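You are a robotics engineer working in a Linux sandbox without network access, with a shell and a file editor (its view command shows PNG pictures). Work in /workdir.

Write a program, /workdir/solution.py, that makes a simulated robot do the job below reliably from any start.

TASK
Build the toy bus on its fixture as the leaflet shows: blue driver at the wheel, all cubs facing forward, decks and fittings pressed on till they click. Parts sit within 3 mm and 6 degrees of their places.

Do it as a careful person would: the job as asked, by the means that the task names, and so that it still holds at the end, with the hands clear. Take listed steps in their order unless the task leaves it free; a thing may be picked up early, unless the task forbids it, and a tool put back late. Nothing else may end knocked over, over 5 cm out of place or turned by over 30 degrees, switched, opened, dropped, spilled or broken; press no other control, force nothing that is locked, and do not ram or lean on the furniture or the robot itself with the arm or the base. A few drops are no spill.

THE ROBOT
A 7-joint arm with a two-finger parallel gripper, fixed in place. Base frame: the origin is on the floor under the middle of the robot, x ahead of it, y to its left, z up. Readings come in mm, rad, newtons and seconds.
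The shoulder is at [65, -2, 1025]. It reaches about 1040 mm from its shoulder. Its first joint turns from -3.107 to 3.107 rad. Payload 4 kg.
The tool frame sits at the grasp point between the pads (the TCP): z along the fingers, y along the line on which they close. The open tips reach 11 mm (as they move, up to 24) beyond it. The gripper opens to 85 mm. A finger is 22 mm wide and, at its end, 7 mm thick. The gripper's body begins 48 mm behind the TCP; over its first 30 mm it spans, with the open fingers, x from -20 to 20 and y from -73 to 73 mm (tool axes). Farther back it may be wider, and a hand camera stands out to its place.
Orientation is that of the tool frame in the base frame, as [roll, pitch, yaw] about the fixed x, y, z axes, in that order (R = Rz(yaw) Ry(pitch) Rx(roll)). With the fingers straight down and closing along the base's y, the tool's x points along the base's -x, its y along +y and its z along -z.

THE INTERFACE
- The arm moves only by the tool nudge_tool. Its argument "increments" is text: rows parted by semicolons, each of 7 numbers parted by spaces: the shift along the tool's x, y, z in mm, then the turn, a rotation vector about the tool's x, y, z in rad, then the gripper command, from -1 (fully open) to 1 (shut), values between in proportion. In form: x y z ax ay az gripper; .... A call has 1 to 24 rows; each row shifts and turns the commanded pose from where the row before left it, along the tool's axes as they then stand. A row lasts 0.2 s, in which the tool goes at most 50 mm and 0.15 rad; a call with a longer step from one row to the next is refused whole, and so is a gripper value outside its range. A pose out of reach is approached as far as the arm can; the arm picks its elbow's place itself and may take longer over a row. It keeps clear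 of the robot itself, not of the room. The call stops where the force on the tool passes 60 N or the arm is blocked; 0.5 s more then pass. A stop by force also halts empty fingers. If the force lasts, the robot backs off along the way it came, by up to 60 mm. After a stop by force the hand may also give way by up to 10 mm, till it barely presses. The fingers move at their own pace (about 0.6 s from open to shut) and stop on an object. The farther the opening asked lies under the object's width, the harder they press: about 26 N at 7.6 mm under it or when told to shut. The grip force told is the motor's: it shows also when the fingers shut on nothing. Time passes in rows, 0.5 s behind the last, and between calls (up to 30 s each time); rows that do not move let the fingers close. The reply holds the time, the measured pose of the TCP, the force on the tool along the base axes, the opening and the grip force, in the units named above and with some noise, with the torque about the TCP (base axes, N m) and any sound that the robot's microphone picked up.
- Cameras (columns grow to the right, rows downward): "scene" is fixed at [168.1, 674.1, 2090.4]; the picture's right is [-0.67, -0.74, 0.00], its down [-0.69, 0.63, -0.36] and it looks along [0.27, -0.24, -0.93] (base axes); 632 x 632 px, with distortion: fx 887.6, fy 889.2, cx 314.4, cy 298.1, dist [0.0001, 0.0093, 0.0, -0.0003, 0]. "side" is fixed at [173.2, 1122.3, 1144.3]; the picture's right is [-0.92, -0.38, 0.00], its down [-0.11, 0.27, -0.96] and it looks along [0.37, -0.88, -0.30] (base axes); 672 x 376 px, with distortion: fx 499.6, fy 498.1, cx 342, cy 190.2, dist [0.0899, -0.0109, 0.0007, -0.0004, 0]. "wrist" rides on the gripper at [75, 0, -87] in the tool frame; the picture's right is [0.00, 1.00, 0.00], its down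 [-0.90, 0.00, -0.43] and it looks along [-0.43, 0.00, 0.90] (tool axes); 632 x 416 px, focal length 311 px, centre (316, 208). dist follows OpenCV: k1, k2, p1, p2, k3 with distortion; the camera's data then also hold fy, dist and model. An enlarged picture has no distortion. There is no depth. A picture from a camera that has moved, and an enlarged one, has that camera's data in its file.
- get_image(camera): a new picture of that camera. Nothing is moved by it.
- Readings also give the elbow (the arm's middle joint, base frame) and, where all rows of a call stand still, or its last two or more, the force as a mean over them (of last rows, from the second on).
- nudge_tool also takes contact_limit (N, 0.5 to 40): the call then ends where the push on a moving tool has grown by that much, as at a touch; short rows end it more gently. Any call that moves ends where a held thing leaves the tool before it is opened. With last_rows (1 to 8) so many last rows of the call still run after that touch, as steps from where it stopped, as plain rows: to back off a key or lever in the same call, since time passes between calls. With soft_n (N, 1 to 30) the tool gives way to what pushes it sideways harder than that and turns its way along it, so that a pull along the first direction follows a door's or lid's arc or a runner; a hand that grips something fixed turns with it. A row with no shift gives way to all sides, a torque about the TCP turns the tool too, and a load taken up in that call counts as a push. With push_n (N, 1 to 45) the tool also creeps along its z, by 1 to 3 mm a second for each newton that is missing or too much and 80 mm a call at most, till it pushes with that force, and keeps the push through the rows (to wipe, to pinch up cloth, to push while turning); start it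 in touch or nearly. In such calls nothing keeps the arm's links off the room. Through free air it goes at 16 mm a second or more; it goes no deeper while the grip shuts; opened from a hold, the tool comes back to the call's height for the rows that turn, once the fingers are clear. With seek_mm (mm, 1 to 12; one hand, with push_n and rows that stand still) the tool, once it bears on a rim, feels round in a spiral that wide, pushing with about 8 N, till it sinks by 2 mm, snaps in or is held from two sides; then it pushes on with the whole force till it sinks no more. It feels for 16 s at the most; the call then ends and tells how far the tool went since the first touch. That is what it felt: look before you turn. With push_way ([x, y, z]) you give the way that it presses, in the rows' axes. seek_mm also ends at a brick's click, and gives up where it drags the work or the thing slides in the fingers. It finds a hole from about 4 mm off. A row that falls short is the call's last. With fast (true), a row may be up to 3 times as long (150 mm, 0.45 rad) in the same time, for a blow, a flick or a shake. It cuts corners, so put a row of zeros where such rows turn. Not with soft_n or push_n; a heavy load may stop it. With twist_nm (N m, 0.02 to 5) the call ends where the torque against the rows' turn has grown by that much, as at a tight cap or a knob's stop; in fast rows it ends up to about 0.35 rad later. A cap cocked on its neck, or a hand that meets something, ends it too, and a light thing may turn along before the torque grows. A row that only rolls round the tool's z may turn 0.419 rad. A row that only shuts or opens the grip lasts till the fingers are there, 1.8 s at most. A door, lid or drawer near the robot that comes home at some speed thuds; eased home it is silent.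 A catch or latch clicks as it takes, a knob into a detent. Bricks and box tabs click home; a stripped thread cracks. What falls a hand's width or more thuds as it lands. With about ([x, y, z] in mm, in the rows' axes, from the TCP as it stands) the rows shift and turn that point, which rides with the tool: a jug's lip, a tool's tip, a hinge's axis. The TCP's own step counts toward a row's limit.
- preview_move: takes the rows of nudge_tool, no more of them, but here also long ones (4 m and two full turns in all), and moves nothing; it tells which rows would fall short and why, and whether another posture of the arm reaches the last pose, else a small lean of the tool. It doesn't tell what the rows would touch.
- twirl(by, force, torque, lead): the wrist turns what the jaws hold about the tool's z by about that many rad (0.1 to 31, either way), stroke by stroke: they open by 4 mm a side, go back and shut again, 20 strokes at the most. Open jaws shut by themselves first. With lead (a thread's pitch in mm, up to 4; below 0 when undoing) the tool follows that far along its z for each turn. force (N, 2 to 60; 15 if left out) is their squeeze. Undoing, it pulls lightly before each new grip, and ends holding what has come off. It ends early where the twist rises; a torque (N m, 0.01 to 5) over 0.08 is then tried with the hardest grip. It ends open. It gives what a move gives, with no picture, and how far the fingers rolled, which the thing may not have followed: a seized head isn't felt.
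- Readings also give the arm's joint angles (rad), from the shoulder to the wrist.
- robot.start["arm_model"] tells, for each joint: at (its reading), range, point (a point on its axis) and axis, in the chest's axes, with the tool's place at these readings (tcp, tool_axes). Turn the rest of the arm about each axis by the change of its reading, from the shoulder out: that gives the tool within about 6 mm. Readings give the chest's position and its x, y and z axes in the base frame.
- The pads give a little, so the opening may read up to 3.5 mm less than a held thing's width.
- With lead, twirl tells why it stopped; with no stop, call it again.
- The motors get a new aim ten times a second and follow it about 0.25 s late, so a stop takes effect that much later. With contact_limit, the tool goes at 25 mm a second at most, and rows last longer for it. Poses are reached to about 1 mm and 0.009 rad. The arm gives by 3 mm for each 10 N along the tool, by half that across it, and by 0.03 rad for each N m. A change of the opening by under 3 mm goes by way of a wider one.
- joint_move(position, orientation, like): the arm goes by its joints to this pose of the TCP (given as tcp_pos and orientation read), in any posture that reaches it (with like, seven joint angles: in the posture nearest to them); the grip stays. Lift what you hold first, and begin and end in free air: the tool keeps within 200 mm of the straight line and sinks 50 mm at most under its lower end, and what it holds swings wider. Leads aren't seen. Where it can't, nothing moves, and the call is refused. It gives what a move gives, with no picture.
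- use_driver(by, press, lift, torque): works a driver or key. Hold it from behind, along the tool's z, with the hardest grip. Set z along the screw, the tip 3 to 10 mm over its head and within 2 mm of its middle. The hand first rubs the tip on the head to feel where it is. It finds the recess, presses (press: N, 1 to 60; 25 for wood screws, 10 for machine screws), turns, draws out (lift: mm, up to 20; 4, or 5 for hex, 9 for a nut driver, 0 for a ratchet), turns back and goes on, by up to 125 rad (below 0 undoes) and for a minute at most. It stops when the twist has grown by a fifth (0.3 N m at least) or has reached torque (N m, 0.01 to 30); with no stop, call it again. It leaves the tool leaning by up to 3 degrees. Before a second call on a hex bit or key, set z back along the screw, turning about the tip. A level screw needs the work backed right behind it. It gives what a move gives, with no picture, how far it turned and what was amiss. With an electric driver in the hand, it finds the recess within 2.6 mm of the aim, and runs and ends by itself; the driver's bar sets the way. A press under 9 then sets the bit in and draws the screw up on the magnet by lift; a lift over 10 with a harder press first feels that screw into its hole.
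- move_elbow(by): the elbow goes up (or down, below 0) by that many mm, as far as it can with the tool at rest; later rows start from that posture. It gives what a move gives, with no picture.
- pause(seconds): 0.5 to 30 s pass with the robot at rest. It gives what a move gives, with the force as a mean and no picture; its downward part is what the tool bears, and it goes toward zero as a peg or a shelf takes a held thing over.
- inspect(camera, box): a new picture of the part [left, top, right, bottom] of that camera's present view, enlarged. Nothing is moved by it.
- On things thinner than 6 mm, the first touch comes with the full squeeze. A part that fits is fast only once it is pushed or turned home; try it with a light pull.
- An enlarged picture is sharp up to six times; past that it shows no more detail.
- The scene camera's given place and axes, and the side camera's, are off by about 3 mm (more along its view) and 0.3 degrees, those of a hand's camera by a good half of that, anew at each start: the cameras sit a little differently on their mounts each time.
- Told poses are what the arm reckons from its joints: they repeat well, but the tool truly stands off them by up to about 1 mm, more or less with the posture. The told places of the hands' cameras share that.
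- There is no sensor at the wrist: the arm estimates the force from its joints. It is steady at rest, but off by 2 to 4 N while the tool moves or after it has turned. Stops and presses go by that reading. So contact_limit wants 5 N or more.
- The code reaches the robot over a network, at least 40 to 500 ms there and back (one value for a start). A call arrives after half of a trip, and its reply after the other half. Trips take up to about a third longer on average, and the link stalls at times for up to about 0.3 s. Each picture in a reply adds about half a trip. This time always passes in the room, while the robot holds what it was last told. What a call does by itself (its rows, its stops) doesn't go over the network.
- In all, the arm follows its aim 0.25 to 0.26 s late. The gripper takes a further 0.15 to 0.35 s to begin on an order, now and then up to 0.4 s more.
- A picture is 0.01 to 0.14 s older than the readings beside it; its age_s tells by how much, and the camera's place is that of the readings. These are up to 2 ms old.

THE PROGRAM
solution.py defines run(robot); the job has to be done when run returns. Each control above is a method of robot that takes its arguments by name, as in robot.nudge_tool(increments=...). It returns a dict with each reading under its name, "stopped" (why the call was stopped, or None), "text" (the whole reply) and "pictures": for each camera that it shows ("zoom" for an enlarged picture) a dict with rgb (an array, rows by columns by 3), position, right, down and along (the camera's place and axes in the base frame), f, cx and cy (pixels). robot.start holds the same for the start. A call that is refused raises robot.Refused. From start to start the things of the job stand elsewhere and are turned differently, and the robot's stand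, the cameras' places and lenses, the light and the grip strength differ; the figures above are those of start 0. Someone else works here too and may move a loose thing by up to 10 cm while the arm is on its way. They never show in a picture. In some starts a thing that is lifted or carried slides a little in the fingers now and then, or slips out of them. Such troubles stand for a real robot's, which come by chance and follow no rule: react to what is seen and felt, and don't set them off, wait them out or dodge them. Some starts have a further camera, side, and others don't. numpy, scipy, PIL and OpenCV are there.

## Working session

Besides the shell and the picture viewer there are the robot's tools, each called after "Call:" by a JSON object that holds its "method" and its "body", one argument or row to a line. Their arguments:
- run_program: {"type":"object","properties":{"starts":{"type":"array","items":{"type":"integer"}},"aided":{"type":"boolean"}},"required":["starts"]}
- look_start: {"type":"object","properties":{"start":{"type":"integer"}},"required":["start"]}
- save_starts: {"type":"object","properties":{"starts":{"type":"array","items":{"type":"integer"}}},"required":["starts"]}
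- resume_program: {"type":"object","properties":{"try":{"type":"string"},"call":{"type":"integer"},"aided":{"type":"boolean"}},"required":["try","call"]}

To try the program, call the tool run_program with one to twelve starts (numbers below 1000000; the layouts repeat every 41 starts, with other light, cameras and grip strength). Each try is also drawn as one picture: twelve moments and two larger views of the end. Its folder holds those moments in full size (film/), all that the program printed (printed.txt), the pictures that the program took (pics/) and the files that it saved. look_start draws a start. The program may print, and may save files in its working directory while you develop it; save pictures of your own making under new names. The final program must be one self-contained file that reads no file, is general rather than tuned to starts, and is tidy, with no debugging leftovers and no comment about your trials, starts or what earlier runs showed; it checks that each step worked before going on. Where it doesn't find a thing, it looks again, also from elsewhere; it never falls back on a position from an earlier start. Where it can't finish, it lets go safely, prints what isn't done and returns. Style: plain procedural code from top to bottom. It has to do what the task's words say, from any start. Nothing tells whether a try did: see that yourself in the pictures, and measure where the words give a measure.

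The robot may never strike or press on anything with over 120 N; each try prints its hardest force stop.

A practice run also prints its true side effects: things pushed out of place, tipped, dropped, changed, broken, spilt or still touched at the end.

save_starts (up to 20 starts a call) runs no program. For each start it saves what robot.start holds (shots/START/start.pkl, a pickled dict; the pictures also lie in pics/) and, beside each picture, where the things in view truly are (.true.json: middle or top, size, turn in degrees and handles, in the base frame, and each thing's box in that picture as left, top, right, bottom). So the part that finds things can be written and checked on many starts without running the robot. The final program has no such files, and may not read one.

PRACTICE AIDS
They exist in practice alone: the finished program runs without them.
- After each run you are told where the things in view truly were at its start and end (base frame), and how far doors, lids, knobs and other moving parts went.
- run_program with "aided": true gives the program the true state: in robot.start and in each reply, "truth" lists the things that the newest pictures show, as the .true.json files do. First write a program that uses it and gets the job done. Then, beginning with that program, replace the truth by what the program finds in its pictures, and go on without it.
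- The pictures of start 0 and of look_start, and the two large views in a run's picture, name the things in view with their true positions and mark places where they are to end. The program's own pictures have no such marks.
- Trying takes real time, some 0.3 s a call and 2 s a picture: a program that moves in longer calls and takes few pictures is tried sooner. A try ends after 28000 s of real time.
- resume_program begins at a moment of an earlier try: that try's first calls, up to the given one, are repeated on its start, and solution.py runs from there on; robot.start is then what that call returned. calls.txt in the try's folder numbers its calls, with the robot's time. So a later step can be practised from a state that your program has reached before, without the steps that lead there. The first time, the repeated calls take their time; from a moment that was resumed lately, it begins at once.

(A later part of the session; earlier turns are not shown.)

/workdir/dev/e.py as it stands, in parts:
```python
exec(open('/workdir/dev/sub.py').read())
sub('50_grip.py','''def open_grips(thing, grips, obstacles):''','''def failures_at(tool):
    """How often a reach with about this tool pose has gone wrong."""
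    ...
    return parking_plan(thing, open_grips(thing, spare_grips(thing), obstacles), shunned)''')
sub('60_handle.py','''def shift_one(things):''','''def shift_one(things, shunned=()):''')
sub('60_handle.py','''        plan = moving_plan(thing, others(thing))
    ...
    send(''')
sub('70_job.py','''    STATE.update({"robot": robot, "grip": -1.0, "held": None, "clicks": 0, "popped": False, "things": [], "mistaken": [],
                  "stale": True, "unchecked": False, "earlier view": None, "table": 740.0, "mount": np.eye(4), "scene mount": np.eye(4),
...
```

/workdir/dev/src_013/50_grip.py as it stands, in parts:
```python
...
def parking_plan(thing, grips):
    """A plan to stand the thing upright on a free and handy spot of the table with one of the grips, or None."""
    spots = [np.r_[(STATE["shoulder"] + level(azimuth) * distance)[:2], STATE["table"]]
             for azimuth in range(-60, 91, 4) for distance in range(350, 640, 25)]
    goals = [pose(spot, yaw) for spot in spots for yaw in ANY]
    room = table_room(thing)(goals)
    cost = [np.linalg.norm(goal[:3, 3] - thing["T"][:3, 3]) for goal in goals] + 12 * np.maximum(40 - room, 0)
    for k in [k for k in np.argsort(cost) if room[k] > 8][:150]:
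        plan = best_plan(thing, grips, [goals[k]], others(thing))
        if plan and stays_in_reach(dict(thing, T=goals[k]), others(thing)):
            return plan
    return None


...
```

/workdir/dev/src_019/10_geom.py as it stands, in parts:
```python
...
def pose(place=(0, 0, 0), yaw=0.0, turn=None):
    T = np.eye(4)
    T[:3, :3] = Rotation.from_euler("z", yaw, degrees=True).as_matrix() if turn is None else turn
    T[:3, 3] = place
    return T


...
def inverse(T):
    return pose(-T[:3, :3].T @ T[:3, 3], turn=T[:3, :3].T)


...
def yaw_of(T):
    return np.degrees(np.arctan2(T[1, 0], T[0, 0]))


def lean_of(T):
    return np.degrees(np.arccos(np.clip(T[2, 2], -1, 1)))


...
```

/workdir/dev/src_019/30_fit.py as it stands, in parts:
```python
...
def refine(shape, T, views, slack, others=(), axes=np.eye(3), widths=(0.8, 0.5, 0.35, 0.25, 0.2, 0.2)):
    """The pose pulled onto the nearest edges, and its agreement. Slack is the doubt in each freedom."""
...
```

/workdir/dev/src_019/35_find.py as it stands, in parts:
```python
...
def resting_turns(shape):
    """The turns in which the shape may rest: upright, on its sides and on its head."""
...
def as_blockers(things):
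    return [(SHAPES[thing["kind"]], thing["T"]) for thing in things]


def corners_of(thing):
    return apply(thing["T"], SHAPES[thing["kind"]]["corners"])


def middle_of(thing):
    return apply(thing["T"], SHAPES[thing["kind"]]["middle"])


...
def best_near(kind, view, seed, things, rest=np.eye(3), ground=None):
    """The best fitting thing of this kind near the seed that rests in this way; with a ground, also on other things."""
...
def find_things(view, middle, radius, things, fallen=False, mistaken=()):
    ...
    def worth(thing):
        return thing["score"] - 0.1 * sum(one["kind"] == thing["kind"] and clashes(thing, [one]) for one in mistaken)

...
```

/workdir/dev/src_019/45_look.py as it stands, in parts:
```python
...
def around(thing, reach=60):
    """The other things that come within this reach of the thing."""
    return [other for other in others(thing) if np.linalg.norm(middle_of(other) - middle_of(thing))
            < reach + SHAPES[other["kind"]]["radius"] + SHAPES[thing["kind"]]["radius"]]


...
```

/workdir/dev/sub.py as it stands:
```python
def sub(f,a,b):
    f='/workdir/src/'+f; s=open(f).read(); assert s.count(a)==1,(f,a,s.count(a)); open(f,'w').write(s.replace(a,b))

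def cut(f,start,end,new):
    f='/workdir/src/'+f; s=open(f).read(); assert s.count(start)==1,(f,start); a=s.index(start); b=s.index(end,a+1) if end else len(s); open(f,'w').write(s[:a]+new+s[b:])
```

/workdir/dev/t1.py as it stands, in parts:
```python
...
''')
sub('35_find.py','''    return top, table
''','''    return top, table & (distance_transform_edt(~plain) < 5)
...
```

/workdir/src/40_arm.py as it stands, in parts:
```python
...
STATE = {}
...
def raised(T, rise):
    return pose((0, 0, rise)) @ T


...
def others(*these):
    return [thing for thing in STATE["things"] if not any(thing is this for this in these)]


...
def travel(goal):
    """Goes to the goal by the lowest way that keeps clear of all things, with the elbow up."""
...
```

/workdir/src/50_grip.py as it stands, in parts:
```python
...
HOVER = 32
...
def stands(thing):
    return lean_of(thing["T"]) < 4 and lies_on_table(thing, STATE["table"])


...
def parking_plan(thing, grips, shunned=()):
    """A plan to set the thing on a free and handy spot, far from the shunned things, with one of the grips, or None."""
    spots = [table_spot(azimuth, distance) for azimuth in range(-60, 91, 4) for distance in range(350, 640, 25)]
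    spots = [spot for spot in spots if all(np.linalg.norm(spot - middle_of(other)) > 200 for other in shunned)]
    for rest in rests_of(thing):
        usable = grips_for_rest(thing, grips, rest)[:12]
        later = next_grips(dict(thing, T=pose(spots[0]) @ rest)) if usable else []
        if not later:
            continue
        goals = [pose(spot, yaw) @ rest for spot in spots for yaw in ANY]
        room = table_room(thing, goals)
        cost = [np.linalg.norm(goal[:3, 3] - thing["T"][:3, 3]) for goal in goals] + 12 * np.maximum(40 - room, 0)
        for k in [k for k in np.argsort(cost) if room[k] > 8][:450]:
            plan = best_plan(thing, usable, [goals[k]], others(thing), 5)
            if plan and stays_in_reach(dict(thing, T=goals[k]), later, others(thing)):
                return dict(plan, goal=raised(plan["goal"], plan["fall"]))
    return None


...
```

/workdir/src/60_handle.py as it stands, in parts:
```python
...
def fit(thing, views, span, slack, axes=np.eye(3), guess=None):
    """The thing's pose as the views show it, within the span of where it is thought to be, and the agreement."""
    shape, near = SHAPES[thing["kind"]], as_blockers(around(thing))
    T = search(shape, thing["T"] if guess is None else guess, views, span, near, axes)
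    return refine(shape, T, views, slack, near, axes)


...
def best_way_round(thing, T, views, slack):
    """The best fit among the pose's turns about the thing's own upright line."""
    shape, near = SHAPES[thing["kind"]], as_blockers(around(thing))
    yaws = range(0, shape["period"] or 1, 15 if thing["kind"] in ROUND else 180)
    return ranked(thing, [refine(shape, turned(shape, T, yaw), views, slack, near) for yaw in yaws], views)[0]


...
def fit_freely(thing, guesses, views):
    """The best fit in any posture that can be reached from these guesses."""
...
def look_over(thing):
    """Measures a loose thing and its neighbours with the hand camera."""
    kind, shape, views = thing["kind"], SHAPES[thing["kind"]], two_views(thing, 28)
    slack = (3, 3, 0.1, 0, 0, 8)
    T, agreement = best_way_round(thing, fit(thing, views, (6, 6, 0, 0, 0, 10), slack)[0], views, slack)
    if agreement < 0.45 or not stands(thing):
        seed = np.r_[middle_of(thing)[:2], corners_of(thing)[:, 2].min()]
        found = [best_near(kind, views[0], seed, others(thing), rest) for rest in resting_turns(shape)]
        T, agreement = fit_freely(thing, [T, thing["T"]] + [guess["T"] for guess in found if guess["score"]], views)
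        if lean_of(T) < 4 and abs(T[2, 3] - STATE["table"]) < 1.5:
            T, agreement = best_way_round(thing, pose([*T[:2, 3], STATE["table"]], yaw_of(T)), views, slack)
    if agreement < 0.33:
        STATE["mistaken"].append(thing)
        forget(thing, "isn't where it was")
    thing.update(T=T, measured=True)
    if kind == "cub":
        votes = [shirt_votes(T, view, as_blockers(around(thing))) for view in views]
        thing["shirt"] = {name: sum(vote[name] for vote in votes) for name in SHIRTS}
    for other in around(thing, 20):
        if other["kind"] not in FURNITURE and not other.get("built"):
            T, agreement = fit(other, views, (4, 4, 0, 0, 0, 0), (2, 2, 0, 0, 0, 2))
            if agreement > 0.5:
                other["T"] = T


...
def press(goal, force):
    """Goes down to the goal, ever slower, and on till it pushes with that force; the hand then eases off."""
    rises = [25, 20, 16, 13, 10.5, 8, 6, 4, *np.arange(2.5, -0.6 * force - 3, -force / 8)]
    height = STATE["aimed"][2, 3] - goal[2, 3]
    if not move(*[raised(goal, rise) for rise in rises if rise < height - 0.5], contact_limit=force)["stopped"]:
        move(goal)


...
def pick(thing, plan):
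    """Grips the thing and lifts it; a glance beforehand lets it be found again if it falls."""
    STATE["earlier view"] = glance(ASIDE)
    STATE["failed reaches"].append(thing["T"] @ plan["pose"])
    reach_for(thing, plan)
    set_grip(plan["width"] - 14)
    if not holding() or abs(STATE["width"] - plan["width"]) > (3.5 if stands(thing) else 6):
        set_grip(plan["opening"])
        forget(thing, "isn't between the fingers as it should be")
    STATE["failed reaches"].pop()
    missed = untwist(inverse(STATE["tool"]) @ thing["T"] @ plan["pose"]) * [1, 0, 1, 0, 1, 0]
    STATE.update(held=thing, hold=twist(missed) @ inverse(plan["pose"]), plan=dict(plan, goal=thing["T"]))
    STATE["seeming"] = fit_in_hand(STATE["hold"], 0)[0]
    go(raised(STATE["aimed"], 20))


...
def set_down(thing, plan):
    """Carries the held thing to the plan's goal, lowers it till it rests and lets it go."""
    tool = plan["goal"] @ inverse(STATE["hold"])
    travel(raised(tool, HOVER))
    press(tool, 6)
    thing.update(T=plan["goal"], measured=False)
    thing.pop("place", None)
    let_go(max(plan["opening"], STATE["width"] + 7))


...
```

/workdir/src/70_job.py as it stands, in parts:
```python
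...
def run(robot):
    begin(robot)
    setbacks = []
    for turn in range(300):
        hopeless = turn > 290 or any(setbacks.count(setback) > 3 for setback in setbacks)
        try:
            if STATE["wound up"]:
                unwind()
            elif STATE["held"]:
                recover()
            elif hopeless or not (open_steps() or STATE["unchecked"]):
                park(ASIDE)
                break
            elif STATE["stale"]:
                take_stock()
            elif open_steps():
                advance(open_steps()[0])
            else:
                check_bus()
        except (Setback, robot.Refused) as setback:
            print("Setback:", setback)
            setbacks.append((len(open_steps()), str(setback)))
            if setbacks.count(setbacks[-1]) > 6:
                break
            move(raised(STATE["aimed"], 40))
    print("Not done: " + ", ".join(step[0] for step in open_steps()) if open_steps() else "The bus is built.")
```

```bash
cd /workdir; python3 - <<'E'
exec(open('/workdir/dev/sub.py').read())
cut('60_handle.py','    slack = (3, 3, 0.1, 0, 0, 8)\n','    if agreement < 0.33:\n        STATE["mistaken"]','''    slack, floor = (3, 3, 1.5, 0, 0, 8), thing["T"][2, 3]
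    T, agreement = best_way_round(thing, fit(thing, views, (6, 6, 2, 0, 0, 10), slack)[0], views, slack)
    if agreement < 0.45 or not stands(thing):
        seed, floor = np.r_[middle_of(thing)[:2], corners_of(thing)[:, 2].min()], STATE["table"]
        found = [best_near(kind, views[0], seed, others(thing), rest) for rest in resting_turns(shape)]
        T, agreement = fit_freely(thing, [T, thing["T"]] + [guess["T"] for guess in found if guess["score"]], views)
    if lean_of(T) < 4 and abs(T[2, 3] - floor) < 2.5:
        T = refine(shape, pose(T[:3, 3], yaw_of(T)), views, slack, as_blockers(around(thing)))[0]
        T[2, 3] = floor
''')
sub('50_grip.py','''                return dict(plan, goal=raised(plan["goal"], plan["fall"]))''','''                return plan''')
sub('60_handle.py','''    tool = plan["goal"] @ inverse(STATE["hold"])
    travel(raised(tool, HOVER))
    press(tool, 6)''','''    tool = raised(plan["goal"], plan["fall"]) @ inverse(STATE["hold"])
    travel(raised(tool, HOVER))
    press(tool, 6)''')
sub('60_handle.py','''plan=dict(plan, goal=thing["T"]))''','''plan=dict(plan, goal=thing["T"], fall=0))''')
E
dev/lg.sh 019_start50 250 | grep -v move_elbow | grep -n -B6 -A14 -E "!!" | cut -c1-250 | head -170
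```

```text
14-  fit[61] look_over ballast a=0.82 d= [-0.61  0.46  0.28 -0.    0.   -0.1 ]
15-  pick ballast [600.37 437.09 741.4 ] yaw -6.6 lean 0 tilt 0 w 23.8 35.8 room 6.1 to [500.01 340.19 765.32] lean 0 
16-  fit[69] reach_for ballast a=0.69 d= [ 0.13 -0.25 -0.    0.    0.    0.11]
17-  fit[73] in_hand ballast a=0.78 d= [-0.87  0.09  1.73  0.   -1.08  0.  ]
18-  held w=24.0 f=34.0
19-    [75]  stopped in row 18: the held thing left the tool; the commanded pose is now the measured one tcp [501.3 339.6 834.1] w 10.0 [ 0.55  0.8  -0.19  1.39  0.16  0.96  0.79]
20:!! Setback: the arm was stopped in row 18: the held thing left the tool; the commanded pose is now the measured one
21-RECOVER call 76 holding False 10.0
22:!! STOCK call 77 - 88 lacking {} gone [] new ['ballast [505, 347, 768] 0.82 LEAN 5']
23-  fit[94] look_over ballast a=0.58 d= [-0.48 -0.54  0.22  0.   -0.   -0.36]
24-  fit[94] FREE look_over ballast a=0.68 d= [-0.79 -0.62  0.93  1.87  4.71 -0.41]
25-     lean 2 bottom 27.5
26-  SHIFT ballast [503.87 346.32 769.31] yaw 86.0 lean 2 tilt 2 w 39.8 51.8 room 4.6 to [379.9  308.7  741.32] lean 0 
27-  fit[101] reach_for ballast a=0.67 d= [ 0.06 -0.11 -0.   -0.   -0.   -0.04]
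28-  fit[105] in_hand ballast a=0.86 d= [-0.29 -0.06  0.75 -0.    1.79  0.  ]
29-  held w=40.5 f=34.0
30-    [108]  stopped in row 16: TOUCH tcp [378.8 309.  767.6] w 40.5 
31-  pressed 6: off [-0.8  -0.21  0.45] F [ 0.3 -0.4  1.1]
32- check_bus call 110
33-  fit[115] check_fit chassis a=0.59 d= [-0.05 -0.03  0.33  0.12 -0.31 -0.13]
34-  fit[127] look_over ballast a=0.81 d= [-1.12  0.26 -0.28 -0.   -0.    0.14]
35-  pick ballast [378.78 308.95 741.04] yaw 30.1 lean 0 tilt 0 w 23.8 35.8 room 6.1 to [500.02 340.19 765.32] lean 0 
36-  fit[135] reach_for ballast a=0.78 d= [ 0.34  0.31  0.   -0.    0.    0.11]
--
109-  fit[365] look_over cub a=0.66 d= [-1.77  0.51  0.02 -0.   -0.    0.95]
110-  SHIFT cub [658.92 476.6  741.05] yaw -28.5 lean 0 tilt 16 w 22.2 34.2 room 5.9 to [627.17 250.31 741.32] lean 0 {'blue': 1.56, 'green': 0.0, 'orange': 0.0}
111-  fit[374] reach_for cub a=0.75 d= [ 0.09 -0.24  0.    0.    0.   -0.02]
112-  fit[378] in_hand cub a=0.72 d= [-0.48 -0.27  1.09  0.    0.05  0.  ]
113-  held w=8.5 f=0.1
114-    [380]  stopped in row 2: the held thing left the tool; the commanded pose is now the measured one tcp [658.8 470.8 810.5] w 8.5 [ 0.56  1.15 -0.19  0.73  0.05  1.    0.44]
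115:!! Setback: the arm was stopped in row 2: the held thing left the tool; the commanded pose is now the measured one
116-RECOVER call 381 holding False 8.5
117:!! STOCK call 382 - 394 lacking {} gone [] new ['cub [657, 468, 753] 0.62 LEAN 90']
118-  fit[401] look_over cub a=0.47 d= [ -1.26   0.43  -0.03 -11.79 149.52   0.15]
119-  fit[401] FREE look_over cub a=0.67 d= [ -0.59   0.48  -1.26   2.96 -39.26  -3.08]
120-     lean 90 bottom -1.0
121-  SHIFT cub [656.65 468.27 751.59] yaw 3.4 lean 90 tilt 16 w 42.1 54.1 room 5.8 to [625.62 271.62 751.71] lean 89 {'blue': 1.79, 'green': 0.0, 'orange': 0.0}
122-  fit[410] reach_for cub a=0.75 d= [-0.02  0.06  0.    0.    0.    0.18]
123-  fit[414] in_hand cub a=0.64 d= [ 0.11  0.13 -0.24  0.   -1.43 -0.  ]
124-  held w=42.5 f=34.0
125-    [418]  stopped in row 19: TOUCH tcp [621.9 250.8 766.3] w 42.5 
126-  pressed 6: off [-0.21  0.13 -1.41] F [-1.   0.7  1.5]
127-  fit[425] look_over cub a=0.52 d= [-1.01  0.48 -0.14  0.   -0.   -1.28]
128-  fit[425] FREE look_over cub a=0.59 d= [-0.83  0.32 -0.69  1.63 -3.25 -0.3 ]
129-     lean 90 bottom -1.0
130-  SHIFT cub [624.89 271.94 751.54] yaw 2.7 lean 90 tilt 48 w 23.2 35.2 room 6.0 to [627.17 250.31 741.32] lean 0 {'blue': 1.77, 'green': 0.0, 'orange': 0.0}
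131-  fit[433] reach_for cub a=0.68 d= [ 0.1  -0.66  0.   -0.    0.   -0.1 ]
--
249-  fit[791] look_over cub a=0.64 d= [-0.37  0.01  0.14 -0.   -0.    0.22]
250-  pick cub [543.91  82.13 741.16] yaw -1.7 lean 0 tilt 0 w 25.2 37.2 room 5.7 to [500.41 362.12 841.32] lean 0 {'blue': 0.0, 'green': 0.0, 'orange': 1.65}
251-  fit[798] reach_for cub a=0.74 d= [-0.15  0.1   0.   -0.   -0.   -0.01]
252-  fit[802] in_hand cub a=0.40 d= [ 0.55 -0.21  0.09  0.   -0.59 -0.  ]
253-  held w=12.0 f=3.6
254-    [804]  stopped in row 3: the held thing left the tool; the commanded pose is now the measured one tcp [546.2  81.9 833.6] w 11.2 [ 0.21  0.66  0.07  1.66 -0.05  0.81 -0.16]
255:!! Setback: the arm was stopped in row 3: the held thing left the tool; the commanded pose is now the measured one
256-RECOVER call 805 holding False 11.2
257:!! STOCK call 806 - 817 lacking {} gone [] new ['cub [546, 80, 741] 0.64']
258- check_bus call 817
259-  fit[823] check_fit upper deck a=0.81 d= [ 0.05  0.31 -0.16  0.07 -0.16  0.  ]
260-  fit[829] check_bus cub a=0.54 d= [ 0.3   0.1  -0.07 -0.   -0.3   0.24]
261-  fit[829] check_bus windscreen a=0.66 d= [-0.38  0.27 -0.74  0.38 -0.04  0.14]
262-  fit[835] look_over cub a=0.67 d= [ 0.46  1.69  0.13 -0.   -0.    1.17]
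263-  pick cub [546.67  81.81 740.95] yaw -5.6 lean 0 tilt 0 w 25.2 37.2 room 5.7 to [500.44 362.28 841.32] lean 0 {'blue': 0.0, 'green': 0.0, 'orange': 1.59}
264-  fit[843] reach_for cub a=0.71 d= [-0.01 -0.18  0.   -0.   -0.   -0.08]
265-  fit[847] in_hand cub a=0.72 d= [ 0.11 -0.06  0.26  0.    0.28 -0.  ]
266-  held w=25.2 f=33.8
267-  fit[850] in_hand cub a=0.69 d= [-0.15 -0.02  0.29  0.   -0.2  -0.  ]
268-    [852]  stopped in row 18: TOUCH tcp [501.1 362.  882.7] w 25.2 
269-  pressed 9: off [ 0.66  0.46 -0.27] F [ 0.7 -1.9  1.6]
270-  fit[861] check_fit cub a=0.65 d= [ 0.47  0.18  0.19  0.25 -0.12  0.03]
271-STEP 19 ('cub', 'orange', 'upper deck', (27, 0, 4)) call 861 t=1592 cpu 189
272-  fit[867] look_over cub a=0.64 d= [ 0.04  2.61  0.1  -0.   -0.   -0.05]
273-  pick cub [675.37  27.57 741.12] yaw -162.1 lean 0 tilt 0 w 25.2 37.2 room 5.7 to [500.48 329.28 841.32] lean 0 {'blue': 0.0, 'green': 0.0, 'orange': 1.61}
274-  fit[873] reach_for cub a=0.76 d= [ 0.27  0.06  0.    0.   -0.    0.01]
275-  fit[877] in_hand cub a=0.72 d= [-0.25  0.07  0.88 -0.    0.51  0.  ]
276-  held w=25.5 f=0.4
277-  fit[881] in_hand cub a=0.29 d= [ 5.89 -0.08  6.64  0.91 -8.81  0.06]
278:!! Setback: the cub can't be made out in the fingers
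279-RECOVER call 882 holding False 12.8
280:!! STOCK call 883 - 895 lacking {} gone [] new ['cub [561, 326, 753] 0.50 LEAN 90']
281-  fit[901] look_over cub a=0.03 d= [-4.41  1.16  0.    9.56 11.56  1.97]
282-  fit[901] FREE look_over cub a=0.16 d= [  -7.26   -5.26    2.7   -93.19   44.97 -105.31]
283-     lean 97 bottom -0.8
284:!! Setback: the cub isn't where it was
285:!! STOCK call 902 - 915 lacking {} gone [] new ['cub [561, 326, 753] 0.50 LEAN 90']
286-  fit[921] look_over cub a=0.03 d= [-4.45  0.55 -0.01 18.03 24.    7.12]
287-  fit[921] FREE look_over cub a=0.20 d= [-13.03 -22.35  -7.57   0.91  90.87  23.24]
288-     lean 115 bottom -14.4
289:!! Setback: the cub isn't where it was
290:!! STOCK call 922 - 935 lacking {} gone [] new ['cub [489, 324, 863] 0.40 LEAN 86']
291- check_bus call 935
292-  fit[941] check_fit upper deck a=0.79 d= [-0.01  0.15  0.03  0.05 -0.09  0.01]
293-  fit[947] check_bus cub a=0.55 d= [ 0.33 -0.11  0.51 -0.04 -0.11  0.37]
294-  fit[947] check_bus windscreen a=0.66 d= [-0.09  0.3  -0.27  0.38 -0.22  0.06]
295-  fit[947] check_bus cub a=0.58 d= [-0.26 -0.09  0.52  0.3  -0.89 -1.83]
296-  fit[954] look_over cub a=0.32 d= [  2.6   -0.06  -0.02 -52.91 -28.11  -9.84]
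297-  fit[954] FREE look_over cub a=0.59 d= [  3.14   0.68  -3.72 107.3   49.71  23.15]
298-     lean 70 bottom 103.7
299-  SHIFT cub [493.36 325.72 854.35] yaw 94.3 lean 70 tilt 0 w 42.3 54.3 room 3.1 to [401.34 308.65 755.32] lean 88 {'blue': 0.0, 'green': 0.0, 'orange': 1.69}
300-  fit[962] reach_for cub a=0.64 d= [-0.04  0.25  0.    0.   -0.    0.13]
301-  fit[966] in_hand cub a=0.58 d= [-0.19  0.26  0.03  0.   -4.83 -0.  ]
302-  held w=42.0 f=34.2
303-    [971]  stopped in row 20: TOUCH tcp [380.2 312.4 769.2] w 42.0 
304-  pressed 6: off [ 0.56  0.13 -2.96] F [-0.2  0.8  0.3]
--
323- check_bus call 1030
324-  fit[1037] check_fit upper deck a=0.75 d= [ 0.15 -0.    0.16  0.18 -0.17 -0.02]
325-  fit[1044] check_bus cub a=0.58 d= [ 0.38 -0.22  0.54 -0.52 -0.01  0.02]
326-  fit[1044] check_bus windscreen a=0.73 d= [-0.15 -0.19 -0.45 -1.52 -0.38  0.26]
327-  fit[1044] check_bus cub a=0.55 d= [-0.38 -0.35  1.4  -0.43  0.05 -2.52]
328-  fit[1044] check_bus cub a=0.59 d= [-0.03  0.03  0.57  1.36 -0.09 -0.47]
329:!! The bus is built.
330:!! END pics 313 t=2130 cpu 443
```

```bash
cd /workdir; python3 - <<'E'
exec(open('/workdir/dev/sub.py').read())
sub('35_find.py','''thing["score"] - 0.1 * sum(''','''thing["score"] - 0.15 * sum(''')
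sub('70_job.py','''setbacks.count(setback) > 3 for''','''setbacks.count(setback) > 5 for''')
sub('70_job.py','''setbacks.count(setbacks[-1]) > 6:''','''setbacks.count(setbacks[-1]) > 8:''')
E
dev/mk.sh dev/dbg.py; cp -r src dev/src_024
```

```text
(no output)
```

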